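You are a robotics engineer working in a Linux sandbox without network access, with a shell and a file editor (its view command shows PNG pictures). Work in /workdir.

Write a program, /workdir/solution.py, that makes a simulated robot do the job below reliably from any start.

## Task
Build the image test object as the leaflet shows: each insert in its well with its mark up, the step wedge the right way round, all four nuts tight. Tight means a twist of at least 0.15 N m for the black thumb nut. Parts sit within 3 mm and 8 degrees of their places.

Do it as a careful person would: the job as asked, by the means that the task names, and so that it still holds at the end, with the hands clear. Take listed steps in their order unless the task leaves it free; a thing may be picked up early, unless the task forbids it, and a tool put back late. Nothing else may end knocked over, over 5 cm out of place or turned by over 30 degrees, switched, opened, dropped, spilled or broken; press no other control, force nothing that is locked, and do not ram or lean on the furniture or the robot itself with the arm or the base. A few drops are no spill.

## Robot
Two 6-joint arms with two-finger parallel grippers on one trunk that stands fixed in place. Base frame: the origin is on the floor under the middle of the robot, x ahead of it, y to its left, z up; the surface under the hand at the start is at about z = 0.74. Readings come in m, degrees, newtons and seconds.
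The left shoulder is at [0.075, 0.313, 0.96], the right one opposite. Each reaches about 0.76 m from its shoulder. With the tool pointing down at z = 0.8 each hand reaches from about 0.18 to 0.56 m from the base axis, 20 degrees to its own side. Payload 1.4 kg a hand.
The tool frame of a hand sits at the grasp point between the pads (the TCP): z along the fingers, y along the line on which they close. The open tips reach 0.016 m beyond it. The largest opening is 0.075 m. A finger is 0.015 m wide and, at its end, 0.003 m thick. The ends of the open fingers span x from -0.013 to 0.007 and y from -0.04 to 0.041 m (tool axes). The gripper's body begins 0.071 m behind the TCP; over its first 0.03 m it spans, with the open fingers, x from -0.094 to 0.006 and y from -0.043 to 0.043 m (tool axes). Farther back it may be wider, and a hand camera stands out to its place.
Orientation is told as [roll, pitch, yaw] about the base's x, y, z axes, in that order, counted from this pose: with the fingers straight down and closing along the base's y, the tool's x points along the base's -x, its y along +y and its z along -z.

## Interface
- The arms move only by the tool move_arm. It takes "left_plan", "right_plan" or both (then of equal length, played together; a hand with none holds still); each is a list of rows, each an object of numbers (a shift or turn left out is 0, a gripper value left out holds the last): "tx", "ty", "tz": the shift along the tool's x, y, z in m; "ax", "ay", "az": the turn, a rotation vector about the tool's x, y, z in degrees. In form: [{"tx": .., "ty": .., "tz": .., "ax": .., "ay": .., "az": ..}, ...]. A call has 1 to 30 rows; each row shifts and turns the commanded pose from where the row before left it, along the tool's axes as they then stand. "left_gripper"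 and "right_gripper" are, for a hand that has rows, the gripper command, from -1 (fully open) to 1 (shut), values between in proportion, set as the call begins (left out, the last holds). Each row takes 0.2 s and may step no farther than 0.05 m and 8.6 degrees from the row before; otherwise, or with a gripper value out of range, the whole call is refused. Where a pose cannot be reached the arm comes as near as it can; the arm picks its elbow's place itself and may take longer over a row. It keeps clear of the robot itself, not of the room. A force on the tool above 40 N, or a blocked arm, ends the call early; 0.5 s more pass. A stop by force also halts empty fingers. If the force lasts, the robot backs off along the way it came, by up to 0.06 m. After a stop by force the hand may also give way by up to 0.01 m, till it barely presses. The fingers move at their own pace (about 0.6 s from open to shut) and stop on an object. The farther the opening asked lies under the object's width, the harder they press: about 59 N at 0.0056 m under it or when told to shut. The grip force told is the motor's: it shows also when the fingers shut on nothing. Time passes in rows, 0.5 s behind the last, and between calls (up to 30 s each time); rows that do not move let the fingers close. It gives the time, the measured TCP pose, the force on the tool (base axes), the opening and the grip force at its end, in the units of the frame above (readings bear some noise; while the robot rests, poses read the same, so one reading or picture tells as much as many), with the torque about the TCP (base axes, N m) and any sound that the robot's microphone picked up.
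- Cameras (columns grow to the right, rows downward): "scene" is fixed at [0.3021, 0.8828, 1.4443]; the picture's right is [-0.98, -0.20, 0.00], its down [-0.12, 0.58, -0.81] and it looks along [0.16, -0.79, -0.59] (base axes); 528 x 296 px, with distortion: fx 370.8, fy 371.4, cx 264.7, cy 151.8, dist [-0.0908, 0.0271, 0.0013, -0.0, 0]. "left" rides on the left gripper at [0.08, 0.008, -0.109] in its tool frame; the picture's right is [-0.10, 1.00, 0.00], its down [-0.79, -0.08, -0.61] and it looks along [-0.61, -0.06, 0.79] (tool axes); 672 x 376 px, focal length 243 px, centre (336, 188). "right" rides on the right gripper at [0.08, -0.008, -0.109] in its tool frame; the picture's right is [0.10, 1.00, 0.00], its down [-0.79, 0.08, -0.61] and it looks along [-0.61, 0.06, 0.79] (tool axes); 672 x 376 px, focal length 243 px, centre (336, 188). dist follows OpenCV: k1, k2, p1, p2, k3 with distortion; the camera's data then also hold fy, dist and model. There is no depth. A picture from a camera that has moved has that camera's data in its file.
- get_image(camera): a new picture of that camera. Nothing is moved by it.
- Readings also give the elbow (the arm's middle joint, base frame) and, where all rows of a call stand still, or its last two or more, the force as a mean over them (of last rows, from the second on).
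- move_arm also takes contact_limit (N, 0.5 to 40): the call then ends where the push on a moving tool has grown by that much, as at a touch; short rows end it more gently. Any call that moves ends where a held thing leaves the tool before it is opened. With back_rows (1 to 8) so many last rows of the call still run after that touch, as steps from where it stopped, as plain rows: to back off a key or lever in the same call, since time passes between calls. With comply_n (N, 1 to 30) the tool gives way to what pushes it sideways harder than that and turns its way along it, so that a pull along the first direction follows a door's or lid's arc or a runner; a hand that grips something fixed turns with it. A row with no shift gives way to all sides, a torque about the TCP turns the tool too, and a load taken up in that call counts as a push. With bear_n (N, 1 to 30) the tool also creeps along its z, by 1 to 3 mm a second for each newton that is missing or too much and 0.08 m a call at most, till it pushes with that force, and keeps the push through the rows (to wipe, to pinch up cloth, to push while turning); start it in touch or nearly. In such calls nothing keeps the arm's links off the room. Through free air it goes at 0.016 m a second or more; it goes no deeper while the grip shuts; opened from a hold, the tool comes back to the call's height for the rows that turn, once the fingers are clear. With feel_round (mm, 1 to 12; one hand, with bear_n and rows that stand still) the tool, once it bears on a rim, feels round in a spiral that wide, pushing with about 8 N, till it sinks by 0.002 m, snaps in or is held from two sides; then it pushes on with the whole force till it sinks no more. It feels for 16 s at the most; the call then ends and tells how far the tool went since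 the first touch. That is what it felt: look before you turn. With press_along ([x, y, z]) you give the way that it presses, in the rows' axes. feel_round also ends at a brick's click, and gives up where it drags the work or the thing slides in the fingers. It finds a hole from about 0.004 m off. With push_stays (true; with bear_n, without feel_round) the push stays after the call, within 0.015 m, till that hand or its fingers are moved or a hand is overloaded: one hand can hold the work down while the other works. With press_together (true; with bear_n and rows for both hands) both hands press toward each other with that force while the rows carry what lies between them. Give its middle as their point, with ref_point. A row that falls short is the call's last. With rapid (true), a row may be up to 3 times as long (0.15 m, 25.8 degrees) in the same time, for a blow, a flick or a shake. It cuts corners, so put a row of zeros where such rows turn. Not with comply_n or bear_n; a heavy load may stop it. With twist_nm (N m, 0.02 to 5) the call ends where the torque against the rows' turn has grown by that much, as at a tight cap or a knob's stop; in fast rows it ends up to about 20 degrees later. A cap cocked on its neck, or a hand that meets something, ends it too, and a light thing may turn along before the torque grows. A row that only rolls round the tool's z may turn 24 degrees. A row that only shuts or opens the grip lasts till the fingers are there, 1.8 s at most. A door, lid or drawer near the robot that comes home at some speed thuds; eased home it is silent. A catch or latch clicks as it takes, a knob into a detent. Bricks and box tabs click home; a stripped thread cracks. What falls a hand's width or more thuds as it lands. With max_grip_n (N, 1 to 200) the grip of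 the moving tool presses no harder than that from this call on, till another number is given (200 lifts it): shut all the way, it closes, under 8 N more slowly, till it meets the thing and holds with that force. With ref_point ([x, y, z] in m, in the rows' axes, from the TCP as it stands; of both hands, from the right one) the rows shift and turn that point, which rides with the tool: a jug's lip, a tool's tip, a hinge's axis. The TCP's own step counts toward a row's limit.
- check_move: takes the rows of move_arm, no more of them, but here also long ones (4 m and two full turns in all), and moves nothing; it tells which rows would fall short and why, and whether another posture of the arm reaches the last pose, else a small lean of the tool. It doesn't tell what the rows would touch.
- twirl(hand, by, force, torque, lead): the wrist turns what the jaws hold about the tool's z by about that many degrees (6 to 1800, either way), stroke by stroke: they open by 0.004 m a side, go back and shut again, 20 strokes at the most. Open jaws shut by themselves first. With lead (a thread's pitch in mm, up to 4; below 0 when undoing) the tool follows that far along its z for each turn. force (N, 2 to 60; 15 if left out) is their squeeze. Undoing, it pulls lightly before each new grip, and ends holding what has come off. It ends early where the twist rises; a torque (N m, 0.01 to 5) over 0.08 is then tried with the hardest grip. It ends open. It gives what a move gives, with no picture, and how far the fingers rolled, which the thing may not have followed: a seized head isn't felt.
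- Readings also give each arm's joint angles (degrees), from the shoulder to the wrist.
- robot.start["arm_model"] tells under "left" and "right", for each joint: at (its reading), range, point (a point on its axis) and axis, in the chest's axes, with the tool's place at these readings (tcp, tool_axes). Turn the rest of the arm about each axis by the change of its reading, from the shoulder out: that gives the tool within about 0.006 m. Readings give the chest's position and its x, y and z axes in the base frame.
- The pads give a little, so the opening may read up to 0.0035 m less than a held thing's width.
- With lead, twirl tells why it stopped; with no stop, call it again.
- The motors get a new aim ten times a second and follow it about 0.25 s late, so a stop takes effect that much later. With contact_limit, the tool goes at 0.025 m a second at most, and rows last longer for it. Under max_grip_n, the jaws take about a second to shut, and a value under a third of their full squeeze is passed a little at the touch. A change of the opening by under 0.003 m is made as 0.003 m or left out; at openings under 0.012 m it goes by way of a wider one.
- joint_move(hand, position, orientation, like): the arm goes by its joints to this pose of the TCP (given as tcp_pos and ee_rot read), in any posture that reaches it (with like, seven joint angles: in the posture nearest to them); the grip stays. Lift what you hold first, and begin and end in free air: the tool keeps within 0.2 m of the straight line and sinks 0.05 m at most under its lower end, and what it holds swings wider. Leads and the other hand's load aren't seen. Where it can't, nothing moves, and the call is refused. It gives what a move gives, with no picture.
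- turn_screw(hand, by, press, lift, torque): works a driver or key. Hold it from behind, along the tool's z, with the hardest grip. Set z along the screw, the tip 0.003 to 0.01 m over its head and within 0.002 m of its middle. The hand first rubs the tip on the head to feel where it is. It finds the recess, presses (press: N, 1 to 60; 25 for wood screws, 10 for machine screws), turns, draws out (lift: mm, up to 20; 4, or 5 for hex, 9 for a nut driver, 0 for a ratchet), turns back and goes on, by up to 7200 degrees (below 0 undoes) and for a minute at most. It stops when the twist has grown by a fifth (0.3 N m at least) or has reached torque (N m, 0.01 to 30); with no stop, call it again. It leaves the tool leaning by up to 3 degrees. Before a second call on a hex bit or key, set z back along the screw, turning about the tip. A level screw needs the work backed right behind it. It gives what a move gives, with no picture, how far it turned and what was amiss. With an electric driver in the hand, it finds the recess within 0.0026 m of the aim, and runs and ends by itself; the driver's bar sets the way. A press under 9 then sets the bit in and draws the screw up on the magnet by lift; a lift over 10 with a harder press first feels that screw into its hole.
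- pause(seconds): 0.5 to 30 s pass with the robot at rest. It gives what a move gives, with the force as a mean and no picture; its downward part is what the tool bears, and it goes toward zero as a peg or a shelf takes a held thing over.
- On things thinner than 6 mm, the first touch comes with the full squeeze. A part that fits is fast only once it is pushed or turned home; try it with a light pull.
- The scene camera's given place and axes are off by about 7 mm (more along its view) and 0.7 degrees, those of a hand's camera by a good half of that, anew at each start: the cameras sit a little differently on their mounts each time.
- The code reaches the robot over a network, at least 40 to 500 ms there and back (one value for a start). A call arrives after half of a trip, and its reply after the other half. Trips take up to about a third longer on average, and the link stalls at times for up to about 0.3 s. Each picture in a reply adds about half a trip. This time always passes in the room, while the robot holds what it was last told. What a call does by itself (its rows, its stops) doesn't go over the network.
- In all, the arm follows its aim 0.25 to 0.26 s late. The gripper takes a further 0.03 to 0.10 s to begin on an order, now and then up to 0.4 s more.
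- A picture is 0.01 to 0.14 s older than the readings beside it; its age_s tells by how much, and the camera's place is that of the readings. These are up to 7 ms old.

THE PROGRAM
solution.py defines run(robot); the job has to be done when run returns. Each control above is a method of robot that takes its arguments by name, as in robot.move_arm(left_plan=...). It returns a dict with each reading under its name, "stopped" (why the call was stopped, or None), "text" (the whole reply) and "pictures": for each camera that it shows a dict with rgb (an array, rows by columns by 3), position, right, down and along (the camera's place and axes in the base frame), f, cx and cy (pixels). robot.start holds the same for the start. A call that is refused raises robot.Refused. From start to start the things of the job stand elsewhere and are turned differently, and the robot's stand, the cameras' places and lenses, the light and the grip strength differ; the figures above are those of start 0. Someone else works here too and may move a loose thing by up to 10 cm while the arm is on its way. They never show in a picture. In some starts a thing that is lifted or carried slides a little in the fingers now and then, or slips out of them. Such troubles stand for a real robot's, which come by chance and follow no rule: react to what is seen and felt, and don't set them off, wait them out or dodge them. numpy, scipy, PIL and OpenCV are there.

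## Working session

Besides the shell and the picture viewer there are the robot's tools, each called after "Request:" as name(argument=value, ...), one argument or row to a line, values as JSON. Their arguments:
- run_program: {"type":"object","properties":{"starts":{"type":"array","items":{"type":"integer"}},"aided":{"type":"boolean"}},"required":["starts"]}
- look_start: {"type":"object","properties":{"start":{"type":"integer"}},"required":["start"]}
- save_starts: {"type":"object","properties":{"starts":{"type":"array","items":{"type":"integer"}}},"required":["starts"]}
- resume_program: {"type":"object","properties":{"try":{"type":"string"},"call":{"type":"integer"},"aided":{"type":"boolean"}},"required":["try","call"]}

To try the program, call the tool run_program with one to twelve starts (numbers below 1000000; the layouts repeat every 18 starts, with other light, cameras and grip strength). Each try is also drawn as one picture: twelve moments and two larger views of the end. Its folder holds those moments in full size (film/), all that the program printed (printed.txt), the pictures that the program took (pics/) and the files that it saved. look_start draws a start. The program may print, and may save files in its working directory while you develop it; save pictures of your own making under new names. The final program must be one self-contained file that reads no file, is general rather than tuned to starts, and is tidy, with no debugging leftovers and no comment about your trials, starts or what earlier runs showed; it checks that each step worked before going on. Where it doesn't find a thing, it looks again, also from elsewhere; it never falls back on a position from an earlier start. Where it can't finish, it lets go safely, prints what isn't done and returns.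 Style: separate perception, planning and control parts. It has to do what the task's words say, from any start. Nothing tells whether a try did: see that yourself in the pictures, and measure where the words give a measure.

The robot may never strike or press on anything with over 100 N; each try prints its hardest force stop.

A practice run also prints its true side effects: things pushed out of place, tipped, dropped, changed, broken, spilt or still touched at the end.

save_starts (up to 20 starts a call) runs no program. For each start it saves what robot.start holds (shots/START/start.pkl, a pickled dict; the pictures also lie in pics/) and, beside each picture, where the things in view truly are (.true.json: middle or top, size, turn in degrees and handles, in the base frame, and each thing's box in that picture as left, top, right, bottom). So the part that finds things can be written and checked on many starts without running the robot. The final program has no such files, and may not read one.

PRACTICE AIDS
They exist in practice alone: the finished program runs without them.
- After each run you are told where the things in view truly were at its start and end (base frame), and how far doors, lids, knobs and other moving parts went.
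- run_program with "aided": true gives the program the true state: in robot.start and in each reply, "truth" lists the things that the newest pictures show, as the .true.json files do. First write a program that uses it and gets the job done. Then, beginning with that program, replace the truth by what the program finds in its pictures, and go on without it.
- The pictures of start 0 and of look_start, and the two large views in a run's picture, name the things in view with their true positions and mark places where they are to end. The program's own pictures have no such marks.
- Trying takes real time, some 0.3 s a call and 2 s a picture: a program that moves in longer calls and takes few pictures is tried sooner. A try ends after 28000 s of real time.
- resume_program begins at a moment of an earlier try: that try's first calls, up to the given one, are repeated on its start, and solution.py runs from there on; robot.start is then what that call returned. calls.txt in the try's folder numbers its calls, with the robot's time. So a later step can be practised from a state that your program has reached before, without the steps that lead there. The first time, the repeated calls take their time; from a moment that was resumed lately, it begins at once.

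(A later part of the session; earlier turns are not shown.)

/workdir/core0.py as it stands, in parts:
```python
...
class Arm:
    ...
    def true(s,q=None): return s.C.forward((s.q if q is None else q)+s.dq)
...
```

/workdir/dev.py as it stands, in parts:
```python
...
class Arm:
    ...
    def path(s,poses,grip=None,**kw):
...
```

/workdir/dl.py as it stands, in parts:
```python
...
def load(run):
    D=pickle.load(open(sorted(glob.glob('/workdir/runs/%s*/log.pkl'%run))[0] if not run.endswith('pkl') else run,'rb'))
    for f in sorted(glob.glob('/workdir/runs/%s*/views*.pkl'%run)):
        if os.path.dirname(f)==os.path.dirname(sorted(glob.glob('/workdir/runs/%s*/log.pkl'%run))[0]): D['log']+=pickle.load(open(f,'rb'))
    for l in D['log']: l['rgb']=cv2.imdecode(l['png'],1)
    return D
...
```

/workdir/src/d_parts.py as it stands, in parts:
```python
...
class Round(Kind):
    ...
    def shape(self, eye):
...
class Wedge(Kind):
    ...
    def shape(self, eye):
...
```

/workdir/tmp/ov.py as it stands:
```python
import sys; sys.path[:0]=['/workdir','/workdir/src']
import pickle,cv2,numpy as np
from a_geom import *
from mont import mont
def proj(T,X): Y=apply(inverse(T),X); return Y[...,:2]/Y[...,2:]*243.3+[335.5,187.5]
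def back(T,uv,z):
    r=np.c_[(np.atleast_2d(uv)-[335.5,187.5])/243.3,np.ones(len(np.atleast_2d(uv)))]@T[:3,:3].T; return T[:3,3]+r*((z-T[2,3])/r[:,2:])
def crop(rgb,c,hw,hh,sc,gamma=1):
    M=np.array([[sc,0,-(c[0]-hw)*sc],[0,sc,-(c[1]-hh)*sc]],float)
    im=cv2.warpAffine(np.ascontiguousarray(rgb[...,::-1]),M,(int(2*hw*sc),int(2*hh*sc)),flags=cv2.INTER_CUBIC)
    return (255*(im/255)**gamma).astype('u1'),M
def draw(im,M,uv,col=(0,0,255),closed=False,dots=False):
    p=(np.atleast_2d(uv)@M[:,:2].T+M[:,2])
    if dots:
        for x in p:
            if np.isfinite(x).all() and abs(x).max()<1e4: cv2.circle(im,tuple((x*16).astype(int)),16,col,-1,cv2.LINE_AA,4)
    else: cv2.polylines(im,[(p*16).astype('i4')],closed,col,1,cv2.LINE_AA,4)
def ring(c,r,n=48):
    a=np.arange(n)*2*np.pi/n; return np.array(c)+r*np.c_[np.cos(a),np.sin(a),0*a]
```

```bash
cd /workdir && ./lg 033 "CONTACT nut|THREAD|drift|TIGHT|CHECKPOINT (15|16|17|18|19|20)" 130 | head -90
```

```text
== /workdir/runs/033_start23/dev.txt
[271 536s] CHECKPOINT 15 call 271 cpu 35
[295 584s] CHECKPOINT 16 call 295 cpu 37
[305 606s] drift -1 -1 0 0 0 0 plate [330. 6.] 100 F [-0.2, 0.8, 5.2]
[305 606s] CONTACT nut -1.5 off [0.7 2.7]
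[307 610s] drift 3 3 1 2 4 16 plate [332. 5.] 99 F [-0.5, -2.7, 3.1]
[309 614s] drift 3 3 1 2 4 16 plate [332. 5.] 99 F [2.1, -0.5, 2.1]
[311 616s] drift 3 4 1 2 4 16 plate [332. 5.] 99 F [-1.6, 0.5, -4.9]
[313 617s] drift 3 4 1 2 4 16 plate [332. 5.] 99 F [-1.8, 0.2, -0.8]
[313 617s] THREADED True
[362 724s] TIGHT strokes 11
[362 724s] CHECKPOINT 17 call 362 cpu 39
[372 744s] drift 3 3 1 1 3 15 plate [333. 6.] 100 F [-1.1, -1.1, 6.2]
[372 744s] CONTACT nut -2.3 off [-1.8 0.4]
[374 749s] drift 3 3 1 1 3 15 plate [333. 6.] 100 F [-1.2, -3.2, 3.6]
[376 751s] drift 3 3 1 1 3 15 plate [333. 6.] 100 F [0.8, 1.0, 2.5]
[378 753s] drift 4 4 2 2 3 16 plate [333. 6.] 100 F [1.2, 1.2, -5.5]
[380 755s] drift 4 4 2 2 3 16 plate [332. 6.] 100 F [-0.7, -1.1, 0.9]
[380 755s] THREADED True
[437 870s] TIGHT strokes 25
[437 870s] CHECKPOINT 18 call 437 cpu 41
[448 892s] drift 3 3 2 3 3 15 plate [333. 6.] 100 F [0.7, -0.7, 6.1]
[448 892s] CONTACT nut -3.5 off [-1.6 0.3]
[450 897s] drift 3 3 2 3 3 15 plate [333. 6.] 100 F [-1.3, -1.2, 3.8]
[452 900s] drift 3 3 2 3 3 15 plate [333. 6.] 100 F [2.7, 2.0, 2.7]
[454 902s] drift 3 3 2 3 3 15 plate [332. 5.] 100 F [0.3, 1.2, -4.6]
[456 904s] drift 3 3 2 3 3 15 plate [332. 5.] 100 F [0.6, -0.7, -0.1]
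[456 904s] THREADED True
[505 1011s] TIGHT strokes 36
[505 1011s] CHECKPOINT 19 call 505 cpu 43
[525 1059s] drift 3 5 3 3 2 16 plate [332. 7.] 100 F [0.9, -1.1, 8.0]
[525 1059s] CONTACT nut -0.9 off [0.6 0.2]
[527 1064s] drift 3 5 3 3 2 16 plate [332. 7.] 100 F [3.1, -0.9, 1.6]
[529 1067s] drift 3 5 3 3 2 16 plate [332. 7.] 100 F [3.0, -3.5, 1.3]
[531 1069s] drift 3 5 3 3 2 16 plate [332. 7.] 100 F [-3.1, 2.6, -0.3]
[531 1069s] THREADED False
[537 1083s] drift 3 5 3 3 2 16 plate [332. 7.] 100 F [-1.4, 0.9, 8.3]
[537 1083s] CONTACT nut 2.0 off [-0.3 -0.]
[539 1088s] drift 3 5 3 3 2 16 plate [332. 7.] 100 F [0.6, 0.4, 1.1]
[541 1091s] drift 3 5 3 3 2 16 plate [332. 7.] 100 F [2.7, -3.2, 1.4]
[543 1093s] drift 3 5 3 3 2 16 plate [332. 7.] 100 F [-0.4, 0.1, 0.5]
[543 1093s] THREADED False
[549 1107s] drift 3 5 3 3 2 16 plate [332. 7.] 100 F [-1.9, 0.7, 8.6]
[549 1107s] CONTACT nut 0.8 off [-0.9 1.1]
[551 1112s] drift 3 5 3 3 2 16 plate [332. 7.] 100 F [1.9, -0.2, 1.1]
[553 1115s] drift 3 4 2 3 2 16 plate [333. 6.] 100 F [3.9, -3.8, 1.4]
[555 1117s] drift 3 4 3 3 2 16 plate [331. 7.] 101 F [0.3, -1.2, -5.4]
[557 1118s] drift 3 4 3 3 2 16 plate [331. 7.] 101 F [0.6, -0.6, 1.5]
[557 1118s] THREADED True
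[606 1226s] TIGHT strokes 47
[606 1226s] CHECKPOINT 20 call 606 cpu 47
== /workdir/runs/033_start24/dev.txt
[264 598s] CHECKPOINT 15 call 264 cpu 44
[295 668s] CHECKPOINT 16 call 295 cpu 50
[305 692s] drift 0 -1 -3 0 -2 -1 plate [338. -25.] -92 F [0.7, 1.3, 5.8]
[305 692s] CONTACT nut -1.3 off [-1.3 3.2]
[307 698s] drift 0 8 -7 1 -4 3 plate [337. -24.] -92 F [-0.3, -0.1, 2.1]
[309 701s] drift 0 8 -7 1 -4 3 plate [337. -24.] -92 F [3.9, 4.5, 1.6]
[311 704s] drift 0 8 -7 1 -3 3 plate [337. -25.] -92 F [0.4, 3.0, -3.3]
[313 706s] drift 0 8 -7 1 -3 3 plate [337. -25.] -92 F [1.1, 0.9, 1.1]
[313 706s] THREADED True
[367 837s] TIGHT strokes 13
[367 837s] CHECKPOINT 17 call 367 cpu 51
[378 860s] drift 0 11 -8 4 -4 3 plate [337. -24.] -92 F [-1.4, -0.7, 5.4]
[378 860s] CONTACT nut -0.8 off [0.7 -1.]
[380 865s] drift 0 11 -8 4 -4 3 plate [337. -24.] -92 F [-0.8, -1.8, 3.4]
[382 869s] drift 0 11 -8 4 -4 3 plate [337. -24.] -92 F [3.6, 1.7, 2.3]
[384 872s] drift 0 11 -8 4 -4 3 plate [336. -25.] -93 F [1.8, 1.3, -5.6]
[386 874s] drift 0 11 -8 4 -4 3 plate [336. -25.] -93 F [1.2, 0.0, 1.0]
[386 874s] THREADED True
[435 994s] TIGHT strokes 24
[435 994s] CHECKPOINT 18 call 435 cpu 53
[455 1046s] drift 0 11 -8 3 -4 3 plate [337. -24.] -92 F [0.4, 1.1, 7.9]
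[455 1046s] CONTACT nut -0.7 off [-1.2 0.3]
[457 1051s] drift 0 11 -8 3 -4 3 plate [337. -24.] -92 F [-0.2, -0.3, 1.5]
[459 1055s] drift 0 11 -8 3 -4 3 plate [337. -24.] -92 F [3.0, -3.3, 0.8]
[461 1058s] drift 1 12 -8 4 -4 3 plate [336. -23.] -92 F [0.0, -0.4, -4.2]
[463 1060s] drift 1 12 -8 4 -4 3 plate [336. -23.] -92 F [0.5, -0.2, 0.9]
[463 1060s] THREADED True
[530 1225s] TIGHT strokes 37
[530 1225s] CHECKPOINT 19 call 530 cpu 56
[551 1275s] drift 0 11 -8 4 -4 3 plate [336. -24.] -92 F [-1.2, 0.4, 9.3]
[551 1275s] CONTACT nut -1.4 off [-0.6 1.5]
[553 1280s] drift 0 11 -8 4 -4 3 plate [336. -24.] -92 F [-0.3, -1.5, 3.3]
[555 1284s] drift 0 11 -8 4 -4 3 plate [336. -24.] -92 F [2.8, 2.1, 2.9]
[557 1287s] drift 0 12 -8 5 -4 3 plate [336. -26.] -92 F [-0.5, -0.5, -5.6]
[559 1289s] drift 0 11 -8 4 -4 3 plate [336. -26.] -92 F [2.0, 0.5, 0.4]
[559 1289s] THREADED True
[610 1410s] TIGHT strokes 49
[610 1410s] CHECKPOINT 20 call 610 cpu 59
```

```bash
cd /workdir && ls shots shots/0 shots/0/pics runs | head -90; ls runs/033_start23 | head -30; python3 - <<'E'
import json
for s in (0,7):
    t=json.load(open(f'/workdir/shots/{s}/pics/000_scene.true.json'))
    t=t if isinstance(t,list) else t.get('things',t)
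    for x in t: print(s,x['name'],x.get('centre'),x.get('yaw'),x.get('size'))
E
```

```text
runs:
002_start1
003_start0
004_start0
005_start3
006_start3
007_start3
008_start3
009_start3
010_start3
011_start3
012_start3
013_start3
014_start12
014_start4
014_start5
014_start7
015_start0
016_start0
016_start9
017_start0
018_start0
019_start0
020_start0
021_start0
022_start0
023_start0
024_start0
025_start0
026_start0
027_start0
028_start0
029_start0
030_start1
030_start2
030_start3
030_start4
031_start2
031_start3
032_start23
032_start24
033_start23
033_start24

shots:
0
1
10
11
12
13
14
15
16
17
2
3
4
5
6
7
8
9

shots/0:
pics
start.pkl

shots/0/pics:
000_left.json
000_left.png
000_left.true.json
000_right.json
000_right.png
000_right.true.json
000_scene.json
000_scene.png
000_scene.true.json
calls.txt
ck01.pkl
ck02.pkl
ck03.pkl
ck04.pkl
ck05.pkl
ck06.pkl
ck07.pkl
ck08.pkl
ck09.pkl
ck10.pkl
ck11.pkl
ck12.pkl
ck13.pkl
ck14.pkl
ck15.pkl
ck16.pkl
ck17.pkl
ck18.pkl
ck19.pkl
ck20.pkl
ck21.pkl
dev.txt
film
film.png
log.pkl
pics
printed.txt
solution.py
views00.pkl
0 pink insert plate [0.534, 0.039, 0.766] 111.0 [0.2, 0.135, 0.051]
0 blue fibre insert [0.545, 0.29, 0.758] -90.0 [0.022, 0.022, 0.028]
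0 yellow speck insert [0.649, 0.356, 0.758] -90.0 [0.022, 0.022, 0.028]
0 green mass insert [0.597, 0.224, 0.758] -90.0 [0.022, 0.022, 0.028]
0 green mass insert [0.649, 0.29, 0.758] -90.0 [0.022, 0.022, 0.028]
0 blue fibre insert [0.597, 0.356, 0.758] -90.0 [0.022, 0.022, 0.028]
0 yellow speck insert [0.545, 0.224, 0.758] -90.0 [0.022, 0.022, 0.028]
0 yellow speck insert [0.597, 0.29, 0.758] -90.0 [0.022, 0.022, 0.028]
0 green mass insert [0.545, 0.356, 0.758] -90.0 [0.022, 0.022, 0.028]
0 blue fibre insert [0.649, 0.224, 0.758] -90.0 [0.022, 0.022, 0.028]
0 step wedge [0.441, 0.254, 0.758] 0.0 [0.016, 0.072, 0.028]
0 clear cover plate [0.545, -0.176, 0.753] 0.0 [0.2, 0.135, 0.019]
0 red contrast plug [0.282, -0.231, 0.751] 0.0 [0.024, 0.024, 0.022]
0 white spacer [0.493, 0.356, 0.753] -90.0 [0.016, 0.016, 0.018]
0 white spacer [0.493, 0.29, 0.753] -90.0 [0.016, 0.016, 0.018]
0 white spacer [0.493, 0.224, 0.753] -90.0 [0.016, 0.016, 0.018]
7 pink insert plate [0.478, -0.064, 0.766] -81.0 [0.2, 0.135, 0.051]
7 blue fibre insert [0.545, 0.19, 0.758] -90.0 [0.022, 0.022, 0.028]
7 yellow speck insert [0.649, 0.256, 0.758] -90.0 [0.022, 0.022, 0.028]
7 green mass insert [0.597, 0.124, 0.758] -90.0 [0.022, 0.022, 0.028]
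7 green mass insert [0.649, 0.19, 0.758] -90.0 [0.022, 0.022, 0.028]
7 blue fibre insert [0.597, 0.256, 0.758] -90.0 [0.022, 0.022, 0.028]
7 yellow speck insert [0.545, 0.124, 0.758] -90.0 [0.022, 0.022, 0.028]
7 yellow speck insert [0.597, 0.19, 0.758] -90.0 [0.022, 0.022, 0.028]
7 green mass insert [0.545, 0.256, 0.758] -90.0 [0.022, 0.022, 0.028]
7 blue fibre insert [0.649, 0.124, 0.758] -90.0 [0.022, 0.022, 0.028]
7 step wedge [0.441, 0.154, 0.758] 0.0 [0.016, 0.072, 0.028]
7 clear cover plate [0.545, -0.276, 0.753] 0.0 [0.2, 0.135, 0.019]
7 red contrast plug [0.319, -0.384, 0.751] 58.0 [0.024, 0.024, 0.022]
7 white spacer [0.493, 0.256, 0.753] -90.0 [0.016, 0.016, 0.018]
7 white spacer [0.493, 0.19, 0.753] -90.0 [0.016, 0.016, 0.018]
7 white spacer [0.493, 0.124, 0.753] -90.0 [0.016, 0.016, 0.018]
```

```bash
cd /workdir && ls runs/033_start23/pics | head -40; ls tmp | tr '\n' ' '; cat dl.py
```

```text
000_left.json
000_left.png
000_right.json
000_right.png
000_scene.json
000_scene.png
006_right.json
006_right.png
007_right.json
007_right.png
009_right.json
009_right.png
012_right.json
012_right.png
014_right.json
014_right.png
017_right.json
017_right.png
019_right.json
019_right.png
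022_right.json
022_right.png
024_right.json
024_right.png
027_right.json
027_right.png
029_right.json
029_right.png
032_right.json
032_right.png
034_right.json
034_right.png
038_left.json
038_left.png
039_left.json
039_left.png
042_left.json
042_left.png
044_left.json
044_left.png
__pycache__ a1.py a10.py a11.py a12.py a13.py a14.py a15.py a16.py a17.py a18.py a19.py a2.py a20.py a3.py a4.py a5.py a6.py a7.py a8.py a9.py an.py an2.py an3.py b1.py b2.py b3.py b4.py b5.py b6.py ba.py c1.py cal.pkl cal2.pkl cal3.pkl cfg.json ck.py dev_solution.py drift e1.py e10.py e11.py e12.py e13.py e14.py e15.py e16.py e2.py e3.py e4.py e5.py e6.py e7.py ed.py f1.py fit1.py fit3.pkl h1.py h2.py h3.py h4.py h_arm_old.py l1.py l2.py m.png m2.png mk.py n1.py n2.py n3.py n4.py n5.py n6.py n7.py o1 o1.txt o2 o2.txt ov.py p1.py p2.py p3.py p4.py p5.py p6.py rect.py s0_left.png s0_right.png s0_scene.png s1.txt s2.txt scenes_a.png scenes_b.png search.py solution_032.py src_029 src_030 src_031 src_old survey_exp.py synth.py t1.py t2.py t3.py t4.py t5.py t6.py t7.py t8.py tips.py u1.py u2.py v1.py v2.py v3.py views.pkl w1.py w2.py x1.py x2.py x3.py y1.py y2.py z1.py """dev: load logs"""
import sys,pickle,glob,time; sys.path[:0]=['/workdir','/workdir/src','/workdir/tmp']
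from ov import crop,draw,ring,mont
import importlib,os
for f in sorted(os.listdir('/workdir/src')):
    if f.endswith('.py'): globals().update({k:v for k,v in vars(importlib.import_module(f[:-3])).items() if not k.startswith('__')})
np.set_printoptions(precision=2,suppress=True,linewidth=200)
MM=np.array([1e3]*3+[1]*3)
def load(run):
    D=pickle.load(open(sorted(glob.glob('/workdir/runs/%s*/log.pkl'%run))[0] if not run.endswith('pkl') else run,'rb'))
    for f in sorted(glob.glob('/workdir/runs/%s*/views*.pkl'%run)):
        if os.path.dirname(f)==os.path.dirname(sorted(glob.glob('/workdir/runs/%s*/log.pkl'%run))[0]): D['log']+=pickle.load(open(f,'rb'))
    for l in D['log']: l['rgb']=cv2.imdecode(l['png'],1)
    return D
def mkview(l,m=None,margin=3):
    cam,tool=(m.camera(l['q']),m.tool(l['q'])) if m else (l['cam'],l['tool'])
    v=View(dict(rgb=l['rgb'],f=l['f'],cx=336,cy=188),cam,l['gains']).without([apply(tool,s) for s in hand_solids(l['w'])],margin); v.tool=tool; v.l=l
    return v
def show(v): return (255*np.clip(v.image,0,1)**(1/2.6)).astype('u1')
NAMES={'fibre':BLUE,'speck':YELLOW,'mass':GREEN,'spacer':SPACER,'nut':NUT,'plug':PLUG,'wedge':WEDGE,'cover':COVER}
def kind_of(t): return next((k for n,k in NAMES.items() if n in t['name']),None)
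```

View /workdir/runs/033_start23/film.png

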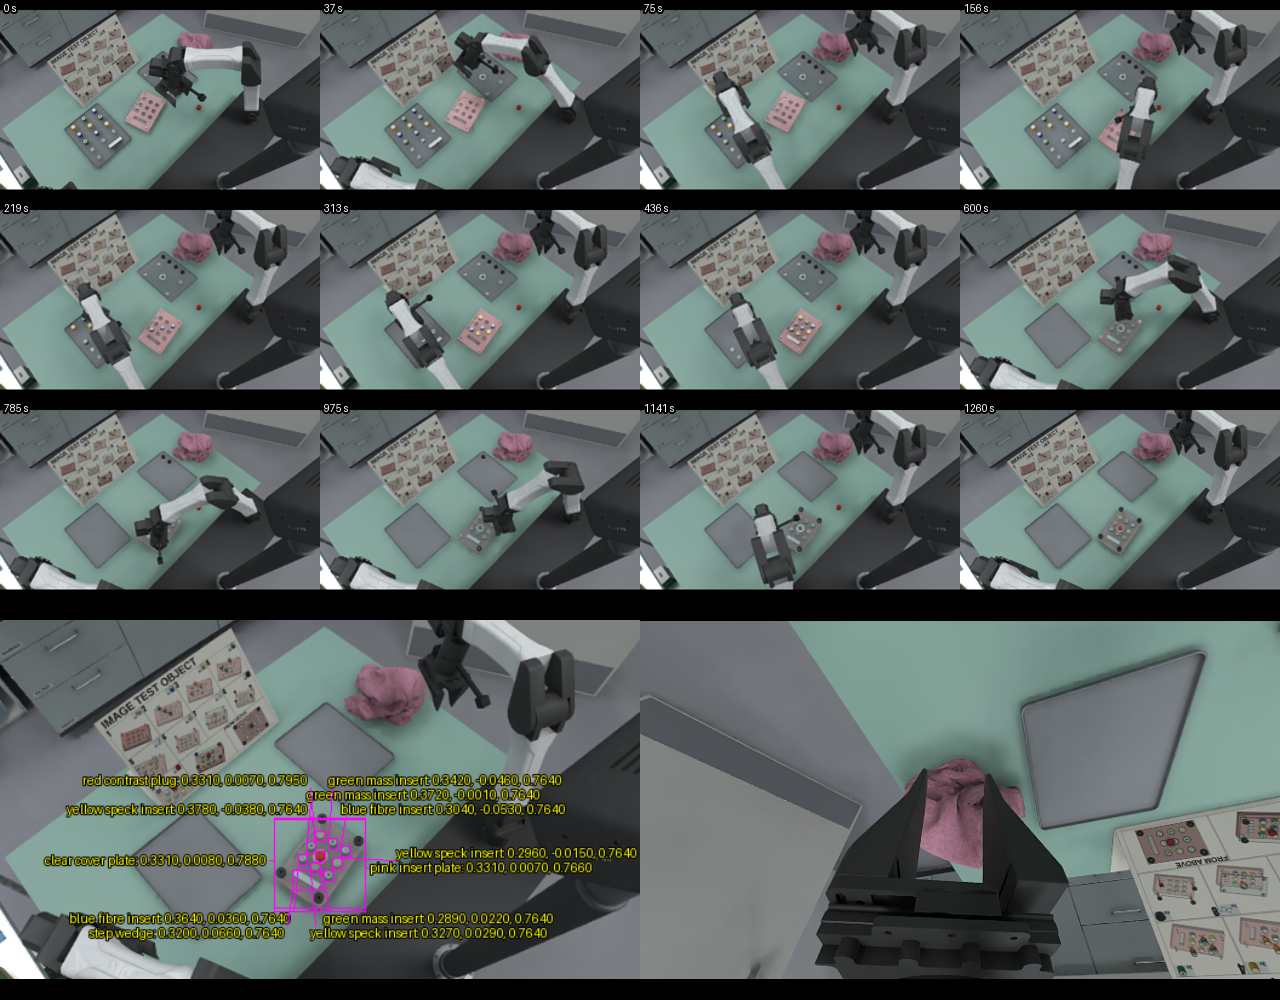

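```bash
cd /workdir && for r in runs/*; do echo -n "$r:$(ls $r/pics 2>/dev/null| grep -c png) "; done; echo; ls runs/003_start0 runs/004_start0 runs/004_start0/pics | tr '\n' ' '
```

```text
runs/002_start1:1 runs/003_start0:0 runs/004_start0:0 runs/005_start3:0 runs/006_start3:0 runs/007_start3:0 runs/008_start3:0 runs/009_start3:0 runs/010_start3:0 runs/011_start3:0 runs/012_start3:0 runs/013_start3:0 runs/014_start12:0 runs/014_start4:0 runs/014_start5:0 runs/014_start7:0 runs/015_start0:0 runs/016_start0:0 runs/016_start9:0 runs/017_start0:0 runs/018_start0:0 runs/019_start0:0 runs/020_start0:0 runs/021_start0:0 runs/022_start0:0 runs/023_start0:0 runs/024_start0:0 runs/025_start0:0 runs/026_start0:0 runs/027_start0:0 runs/028_start0:0 runs/029_start0:0 runs/030_start1:0 runs/030_start2:0 runs/030_start3:0 runs/030_start4:0 runs/031_start2:0 runs/031_start3:0 runs/032_start23:124 runs/032_start24:199 runs/033_start23:144 runs/033_start24:140 
runs/003_start0: calls.txt film.png log.pkl printed.txt solution.py  runs/004_start0: calls.txt film.png log.pkl printed.txt solution.py ls: cannot access 'runs/004_start0/pics': No such file or directory
```

```bash
cd /workdir && ls -la runs/*/log.pkl runs/*/views*.pkl | awk '{print $5,$9}'; ls runs/002_start1 runs/002_start1/pics pics | head -30; python3 - <<'E'
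import pickle,sys
sys.path[:0]=['/workdir','/workdir/src','/workdir/tmp']
for r in ('003_start0','004_start0','014_start7','016_start9'):
    try:
        D=pickle.load(open(f'/workdir/runs/{r}/log.pkl','rb'))
        L=D if isinstance(D,list) else D.get('log')
        print(r,type(D),len(L),{k:type(v).__name__ for k,v in L[1].items()} if isinstance(L[1],dict) else type(L[1]))
    except Exception as e: print(r,e)
E
```

```text
12243019 runs/003_start0/log.pkl
8363172 runs/004_start0/log.pkl
29063506 runs/006_start3/log.pkl
10713784 runs/008_start3/log.pkl
21427974 runs/009_start3/log.pkl
5 runs/010_start3/log.pkl
12244186 runs/011_start3/log.pkl
15305365 runs/012_start3/log.pkl
19896546 runs/013_start3/log.pkl
8585071 runs/014_start12/log.pkl
7590387 runs/014_start4/log.pkl
8241031 runs/014_start5/log.pkl
8042541 runs/014_start7/log.pkl
9234948 runs/015_start0/log.pkl
15449661 runs/016_start0/log.pkl
15558771 runs/016_start9/log.pkl
15426388 runs/017_start0/log.pkl
14926705 runs/018_start0/log.pkl
7236627 runs/019_start0/log.pkl
1661123 runs/020_start0/log.pkl
5577337 runs/021_start0/log.pkl
1083930 runs/022_start0/log.pkl
8800549 runs/023_start0/log.pkl
1863836 runs/024_start0/log.pkl
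8138306 runs/025_start0/log.pkl
10679013 runs/026_start0/log.pkl
1871215 runs/027_start0/log.pkl
2419940 runs/028_start0/log.pkl
4147346 runs/029_start0/log.pkl
40639655 runs/030_start1/log.pkl
3255314 runs/033_start23/log.pkl
18270501 runs/033_start23/views00.pkl
17576636 runs/033_start23/views01.pkl
5454345 runs/033_start23/views02.pkl
3265610 runs/033_start24/log.pkl
19102897 runs/033_start24/views00.pkl
18977145 runs/033_start24/views01.pkl
5390244 runs/033_start24/views02.pkl
pics:

runs/002_start1:
pics

runs/002_start1/pics:
000_right.png
003_start0 <class 'list'> 16 <class 'tuple'>
004_start0 <class 'list'> 11 <class 'tuple'>
014_start7 <class 'dict'> 18 {'tag': 'str', 'h': 'str', 'q': 'ndarray', 'w': 'float', 'png': 'ndarray', 'f': 'float', 'cam': 'ndarray', 'tool': 'ndarray', 'gains': 'ndarray', 'errors': 'ndarray', 'truth': 'list', 'call': 'int', 'clock': 'float'}
016_start9 <class 'dict'> 37 {'tag': 'str', 'h': 'str', 'q': 'ndarray', 'w': 'float', 'png': 'ndarray', 'f': 'float', 'cam': 'ndarray', 'tool': 'ndarray', 'gains': 'ndarray', 'errors': 'ndarray', 'truth': 'list', 'call': 'int', 'clock': 'float'}
```

```bash
cd /workdir && cat > tmp/lf.py <<'E'
import pickle,sys,glob,cv2,numpy as np,os
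sys.path[:0]=['/workdir','/workdir/src','/workdir/tmp']
def imgs(o,out,depth=0):
    if isinstance(o,np.ndarray):
        if o.ndim==3 and o.shape[2]==3 and o.shape[0]>200: out.append(o)
        elif o.dtype==np.uint8 and o.size>20000:
            i=cv2.imdecode(o,1)
            if i is not None: out.append(i)
    elif isinstance(o,dict): [imgs(v,out) for k,v in o.items() if k not in('moves','fr')]
    elif isinstance(o,(list,tuple)): [imgs(v,out) for v in o]
    return out
def run_imgs(r):
    P=sorted(glob.glob(f'/workdir/runs/{r}/pics/*t.png'))
    if len(P)>5: return [cv2.imread(p)[...,::-1].copy() for p in P]
    out=[]
    for f in glob.glob(f'/workdir/runs/{r}/log.pkl')+glob.glob(f'/workdir/runs/{r}/views*.pkl'): imgs(pickle.load(open(f,'rb')),out)
    return out
if __name__=='__main__':
    I=run_imgs('003_start0')+run_imgs('004_start0'); print(len(I))
    I=[cv2.resize(i,(224,125)) for i in I if i.shape[1]==672]
    while len(I)%6: I.append(I[0]*0)
    cv2.imwrite('/workdir/tmp/m.png',np.vstack([np.hstack(I[k:k+6]) for k in range(0,len(I),6)])[...,::-1])
E
python3 tmp/lf.py
```

```text
27
```

View /workdir/tmp/m.png

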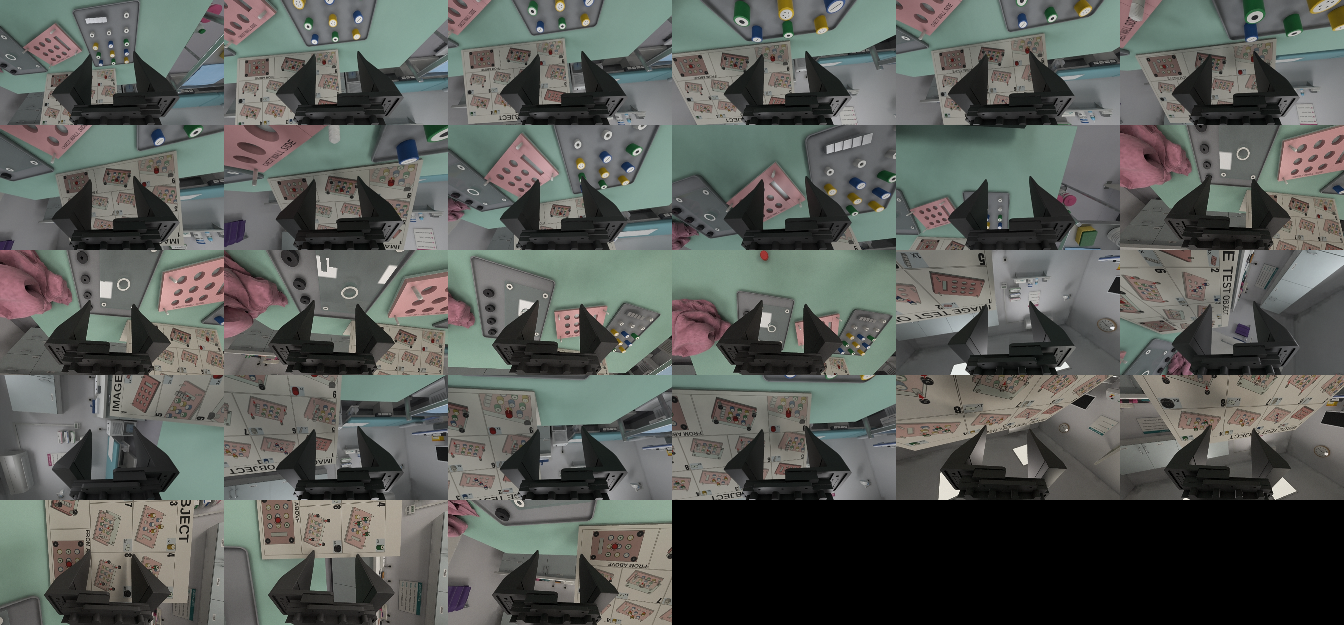

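```bash
cd /workdir && cat > tmp/lf2.py <<'E'
from lf import *
I=run_imgs('003_start0')+run_imgs('004_start0')
cv2.imwrite('/workdir/tmp/m.png',np.vstack([np.hstack([I[21],I[26]]),np.hstack([I[24],I[25]])])[...,::-1])
E
cd tmp && python3 lf2.py
```

```text
(no output)
```

View /workdir/tmp/m.png

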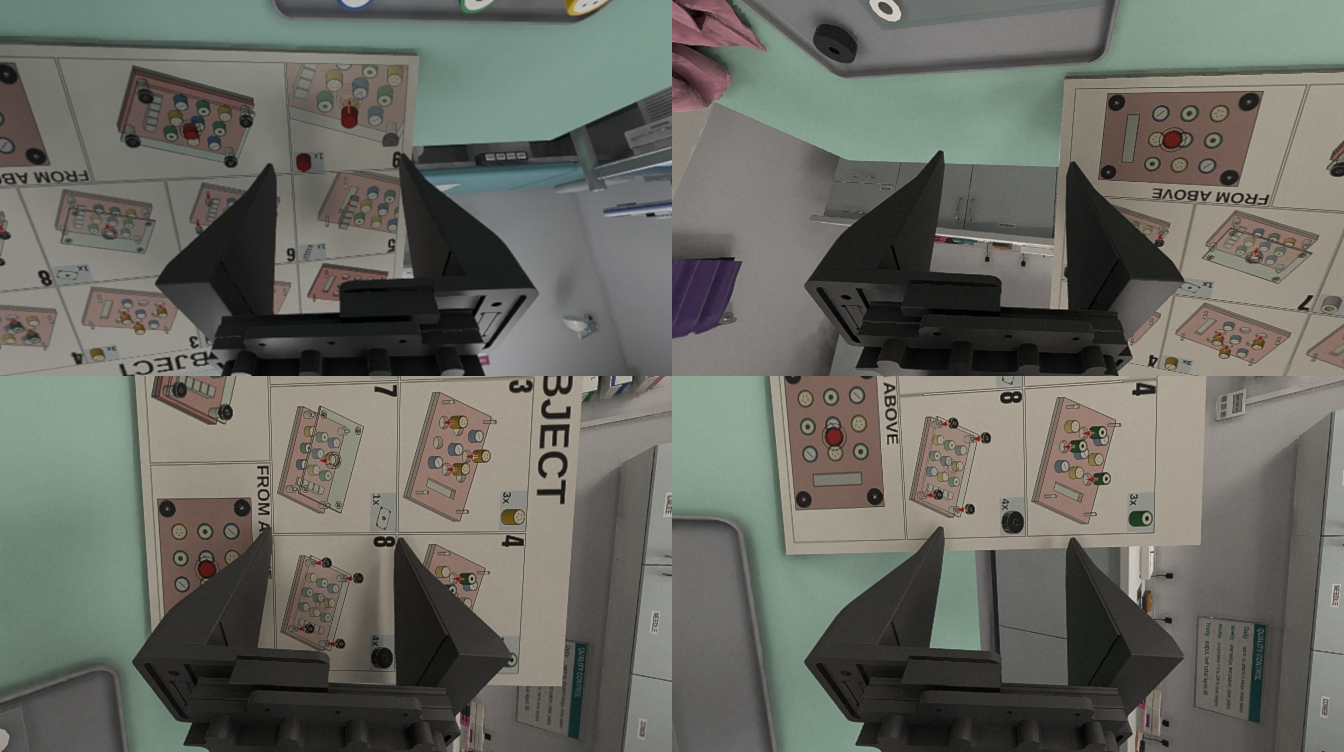

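```bash
cd /workdir && cat > tmp/lf3.py <<'E'
from lf import *
I=run_imgs('003_start0')+run_imgs('004_start0')
refs=[(I[26],(420,80,600,195),(390,70,672,376)),(I[21],(105,58,285,173),(0,40,420,376))]
S=cv2.SIFT_create(contrastThreshold=0.02); M=cv2.BFMatcher()
def feat(i,box=None):
    g=cv2.resize(cv2.cvtColor(i,cv2.COLOR_RGB2GRAY),None,fx=2,fy=2); m=None
    if box: m=np.zeros(g.shape,'u1'); m[2*box[1]:2*box[3],2*box[0]:2*box[2]]=255
    k,d=S.detectAndCompute(g,m); return np.float32([p.pt for p in k])/2,d
RF=[feat(r[0],r[2]) for r in refs]
rows=[]
for run in sys.argv[1:]:
    J=[j for j in run_imgs(run) if j.shape[1]==672][:70]; F=[feat(j) for j in J]; row=[]
    for (ref,b,_),(rk,rd) in zip(refs,RF):
        best=(0,np.zeros((115*2,180*2,3),'u1')); R=cv2.cvtColor(ref[b[1]:b[3],b[0]:b[2]],cv2.COLOR_RGB2GRAY)
        for j,(k,d) in zip(J,F):
            m=[a for a,c in M.knnMatch(rd,d,2) if a.distance<.8*c.distance]
            if len(m)<10: continue
            H,inl=cv2.findHomography(k[[a.trainIdx for a in m]],rk[[a.queryIdx for a in m]],cv2.RANSAC,2)
            if H is None or inl.sum()<10: continue
            w=cv2.warpPerspective(j,np.array([[2,0,-2*b[0]],[0,2,-2*b[1]],[0,0,1.]])@H,(360,230),flags=cv2.INTER_CUBIC)
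            g=cv2.cvtColor(cv2.resize(w,(180,115),interpolation=cv2.INTER_AREA),cv2.COLOR_RGB2GRAY)
            hp=lambda x:np.float32(x)-cv2.GaussianBlur(np.float32(x),(0,0),3)
            c=np.corrcoef(hp(g).ravel(),hp(R).ravel())[0,1]
            if c>best[0]: best=(c,w)
        w=np.uint8(np.clip(best[1]*(220/max(1,np.percentile(best[1],97))),0,255)); cv2.putText(w,run,(2,14),0,.5,(255,0,0)); row.append(w)
    rows.append(np.hstack(row))
if len(rows)%2: rows.append(rows[0]*0)
cv2.imwrite('/workdir/tmp/m.png',np.vstack([np.hstack(rows[k:k+2]) for k in range(0,len(rows),2)])[...,::-1])
E
cd tmp && time python3 lf3.py 004_start0 030_start1 013_start3 014_start4 014_start7 014_start12 016_start9 032_start23 032_start24 2>&1 | grep -v Warn | tail -3
```

```text
  c /= stddev[:, None]
  c /= stddev[None, :]
real	1m6.748s
user	1m23.509s
sys	0m5.768s
```

View /workdir/tmp/m.png

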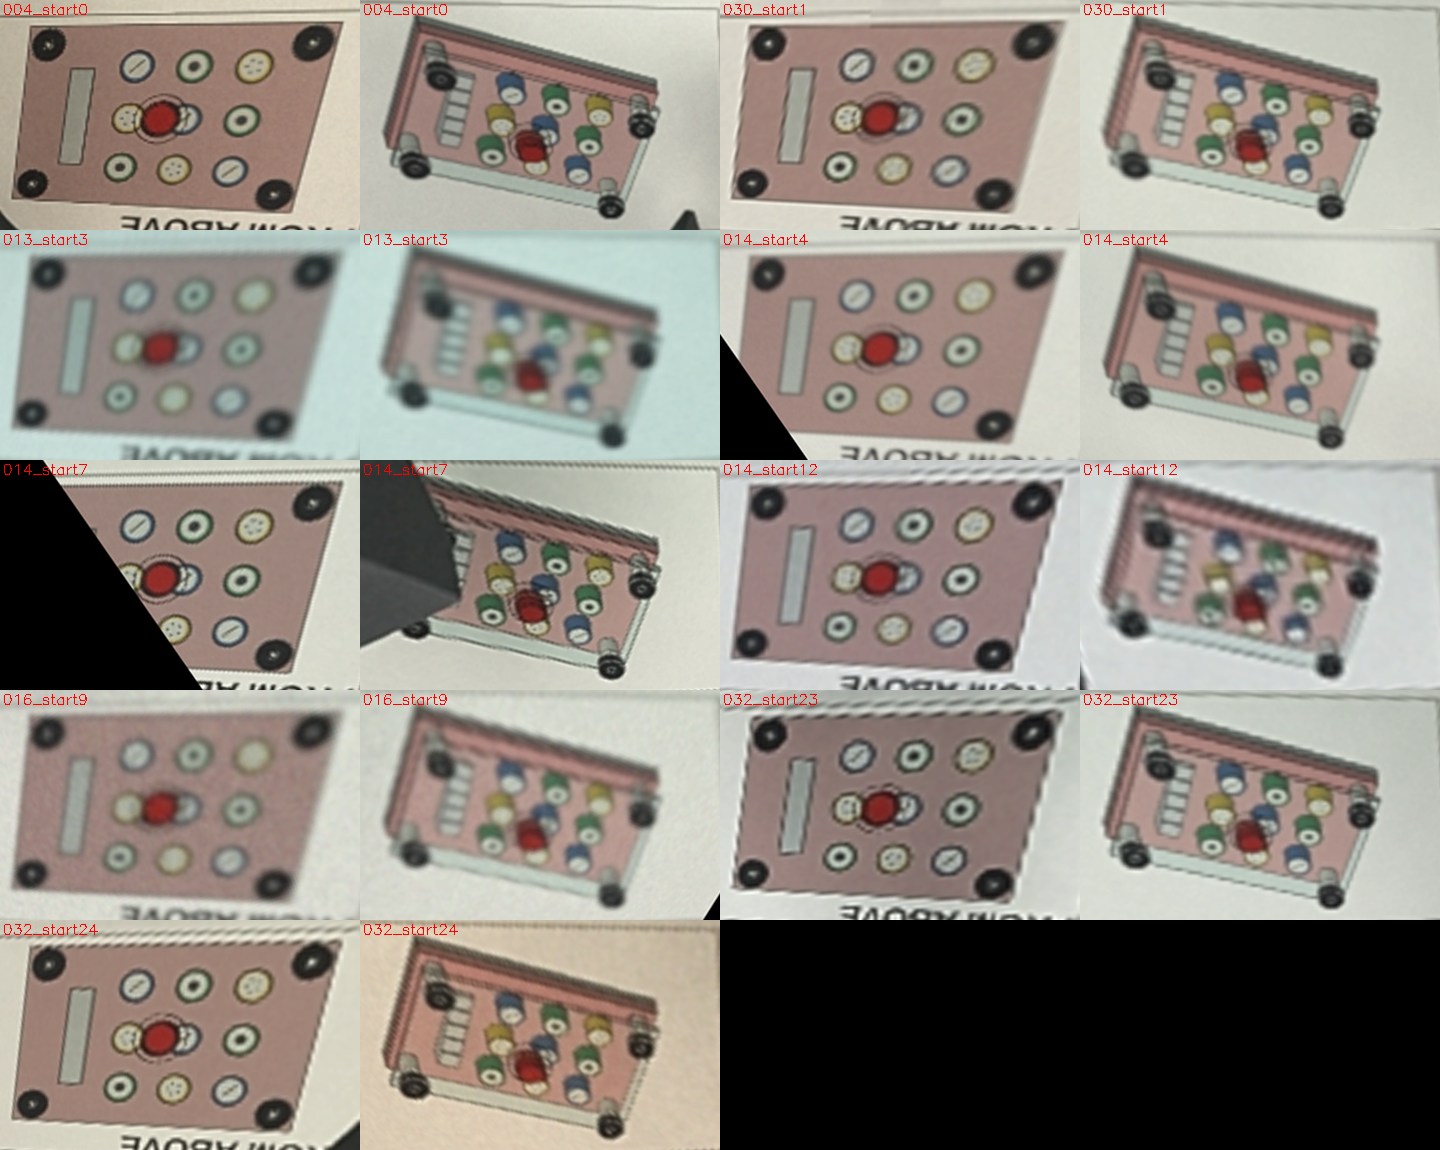

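```bash
cd /workdir && awk -F'[[ ]' '$2>=505 && $2<=560' runs/033_start23/dev.txt | sed 's/<fill//; s/  */ /g; s/\[ /[/g; s/ \]/]/g' | grep -v "release\|<let_go" | cut -c1-140
```

```text
[505 1011s] move slide<at_nut<pull_tight 4 miss [-0. -1.6 0.8 -0.1 0.2 -0.2] w40.3 z837.4
[505 1011s] TIGHT strokes 36
[505 1011s] CHECKPOINT 19 call 505 cpu 43
[505 1011s] grasp 0 nut [64.7 -34.4 75.2] ('R', 30, array([38.4, 16.]))
[507 1018s] move travel<take 19 miss [-1. -0.6 0.8 -0.2 0.2 0.] w43.1 z788.6
[508 1018s] confirm nut True d [2.2 1.4 -0.3 0. -0. 0.] err None
[509 1021s] move slide<take 6 miss [-0.2 -0.1 1.3 0. -0.1 0.] w43.1 z767.4
[510 1022s] close w22.9 29.5
[511 1028s] move travel<set_down 25 miss [-1.4 -1. 1.5 -0.1 -0. 0.1] w22.9 z779.6
[512 1031s] move slide<set_down 5 miss [0.9 1.5 4.6 0.4 -0.3 -0.1] w22.9 z764.7
[515 1034s] grasp 0 nut [38.5 16.2 74.9] ('L', 0, False)
[517 1045s] move travel<take 14 miss [2.4 1.5 2.8 0.2 -0.4 0.1] w42.2 z786.5
[518 1045s] confirm nut True d [-1.9 1.9 -1.6 0. -0. 0.] err None
[519 1048s] move slide<take 7 miss [0.6 1.6 0.7 0.3 -0.2 0.1] w42.2 z761.3
[520 1049s] close w22.9 28.5
[521 1055s] move travel<approach<put 23 miss [-0.3 0.5 -0.4 0.2 -0.1 -0.2] w22.9 z819.0
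[522 1055s] held q0.76 c0.99 s0.58 d [0.6 -0. -0.4 -0. -0.7 -0.]
[522 1055s] plate find_plate<approach n124 q0.79 d[1. 1.5 -1.7 1.2 0. 0.4] err[3.7 -5.4 -1.7 0.8 0.2 -0.2]
[523 1057s] move slide<put 4 miss [-0.3 1.2 -1.1 0.5 -0.1 0.3] w22.9 z814.2
[525 1059s] drift 3 5 3 3 2 16 plate [332. 7.] 100 F [0.9, -1.1, 8.0]
[525 1059s] move trace<press<put 8 miss [0.6 0.2 1.1 -0.2 -0. -0.] w22.3 z810.3
[525 1059s] CONTACT nut -0.9 off [0.6 0.2]
[527 1064s] drift 3 5 3 3 2 16 plate [332. 7.] 100 F [3.1, -0.9, 1.6]
[527 1064s] move trace<press<screw 20 miss [1.2 1.5 1.1 0.3 -0.5 -0.2] w22.3 z811.5
[529 1067s] drift 3 5 3 3 2 16 plate [332. 7.] 100 F [3.0, -3.5, 1.3]
[529 1067s] move trace<press<screw 12 miss [-1.5 0.8 1.3 0.1 0.3 0.1] w22.0 z811.6
[531 1069s] drift 3 5 3 3 2 16 plate [332. 7.] 100 F [-3.1, 2.6, -0.3]
[531 1069s] move slide<screw<put 4 miss [-1.1 0.9 -0.6 0.2 -0.2 -0.2] w22.0 z823.0
[531 1069s] THREADED False
[533 1079s] move travel<approach<put 37 miss [2.1 -0.6 -0.4 0.2 -0.5 -0.1] w22.0 z818.9
[534 1079s] held q0.67 c0.98 s0.53 d [-0.9 0.2 -3. 0. -0.1 -0.]
[534 1079s] plate find_plate<approach n133 q0.82 d[-0.1 1.8 1.6 -1. -0.1 0.2] err[3.5 -4.6 -0.2 -0.2 0. -0.]
[535 1081s] move slide<put 4 miss [-0.1 0.7 -0.5 0.1 -0.2 0.2] w22.0 z811.8
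[537 1083s] drift 3 5 3 3 2 16 plate [332. 7.] 100 F [-1.4, 0.9, 8.3]
[537 1083s] move trace<press<put 8 miss [-0.3 -0. 4. 0.1 0. -0.5] w22.0 z810.3
[537 1083s] CONTACT nut 2.0 off [-0.3 -0.]
[539 1088s] drift 3 5 3 3 2 16 plate [332. 7.] 100 F [0.6, 0.4, 1.1]
[539 1088s] move trace<press<screw 20 miss [-0.2 2.5 1. 0.3 -0.1 -0.] w22.0 z811.3
[541 1091s] drift 3 5 3 3 2 16 plate [332. 7.] 100 F [2.7, -3.2, 1.4]
[541 1091s] move trace<press<screw 12 miss [-0.7 -0.1 1.6 -0.2 0.5 -0.1] w22.0 z811.9
[543 1093s] drift 3 5 3 3 2 16 plate [332. 7.] 100 F [-0.4, 0.1, 0.5]
[543 1093s] move slide<screw<put 4 miss [-0.8 1.1 -0.7 0.2 -0.1 -0.2] w22.0 z823.2
[543 1093s] THREADED False
[545 1102s] move travel<approach<put 37 miss [-0.3 -1.3 -1. 0.1 0.1 -0.1] w22.0 z815.3
[546 1102s] held q0.60 c0.98 s0.53 d [-0.5 -0. 0.6 0. 0.1 0.]
[546 1102s] plate find_plate<approach n121 q0.76 d[-0.2 -0.2 0. -0. -0.4 -0.1] err[3.4 -4.7 -0.1 -0.2 -0.4 -0.1]
[547 1104s] move slide<put 4 miss [-0. 0.9 0.2 0.3 -0.2 -0.1] w22.0 z813.4
[549 1107s] drift 3 5 3 3 2 16 plate [332. 7.] 100 F [-1.9, 0.7, 8.6]
[549 1107s] move trace<press<put 8 miss [-0.9 1.1 2.8 0. 0.5 0.1] w22.0 z810.0
[549 1107s] CONTACT nut 0.8 off [-0.9 1.1]
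[551 1112s] drift 3 5 3 3 2 16 plate [332. 7.] 100 F [1.9, -0.2, 1.1]
[551 1112s] move trace<press<screw 20 miss [0.1 3.2 1.3 0.4 0. 0.1] w22.0 z811.3
[553 1115s] drift 3 4 2 3 2 16 plate [333. 6.] 100 F [3.9, -3.8, 1.4]
[553 1115s] move trace<press<screw 12 miss [3.4 -0.4 0.2 -0.4 -0.2 0.3] w21.7 z810.3
[555 1117s] drift 3 4 3 3 2 16 plate [331. 7.] 101 F [0.3, -1.2, -5.4]
[555 1117s] move slide<screw<put 4 miss [-3.4 2.5 -10.1 0.3 0.9 0.] w21.7 z812.2
[557 1118s] drift 3 4 3 3 2 16 plate [331. 7.] 101 F [0.6, -0.6, 1.5]
[557 1118s] move slide<screw<put 2 miss [-3.1 2.5 0.2 0.3 0.8 0.] w21.7 z810.5
[557 1118s] THREADED True
```

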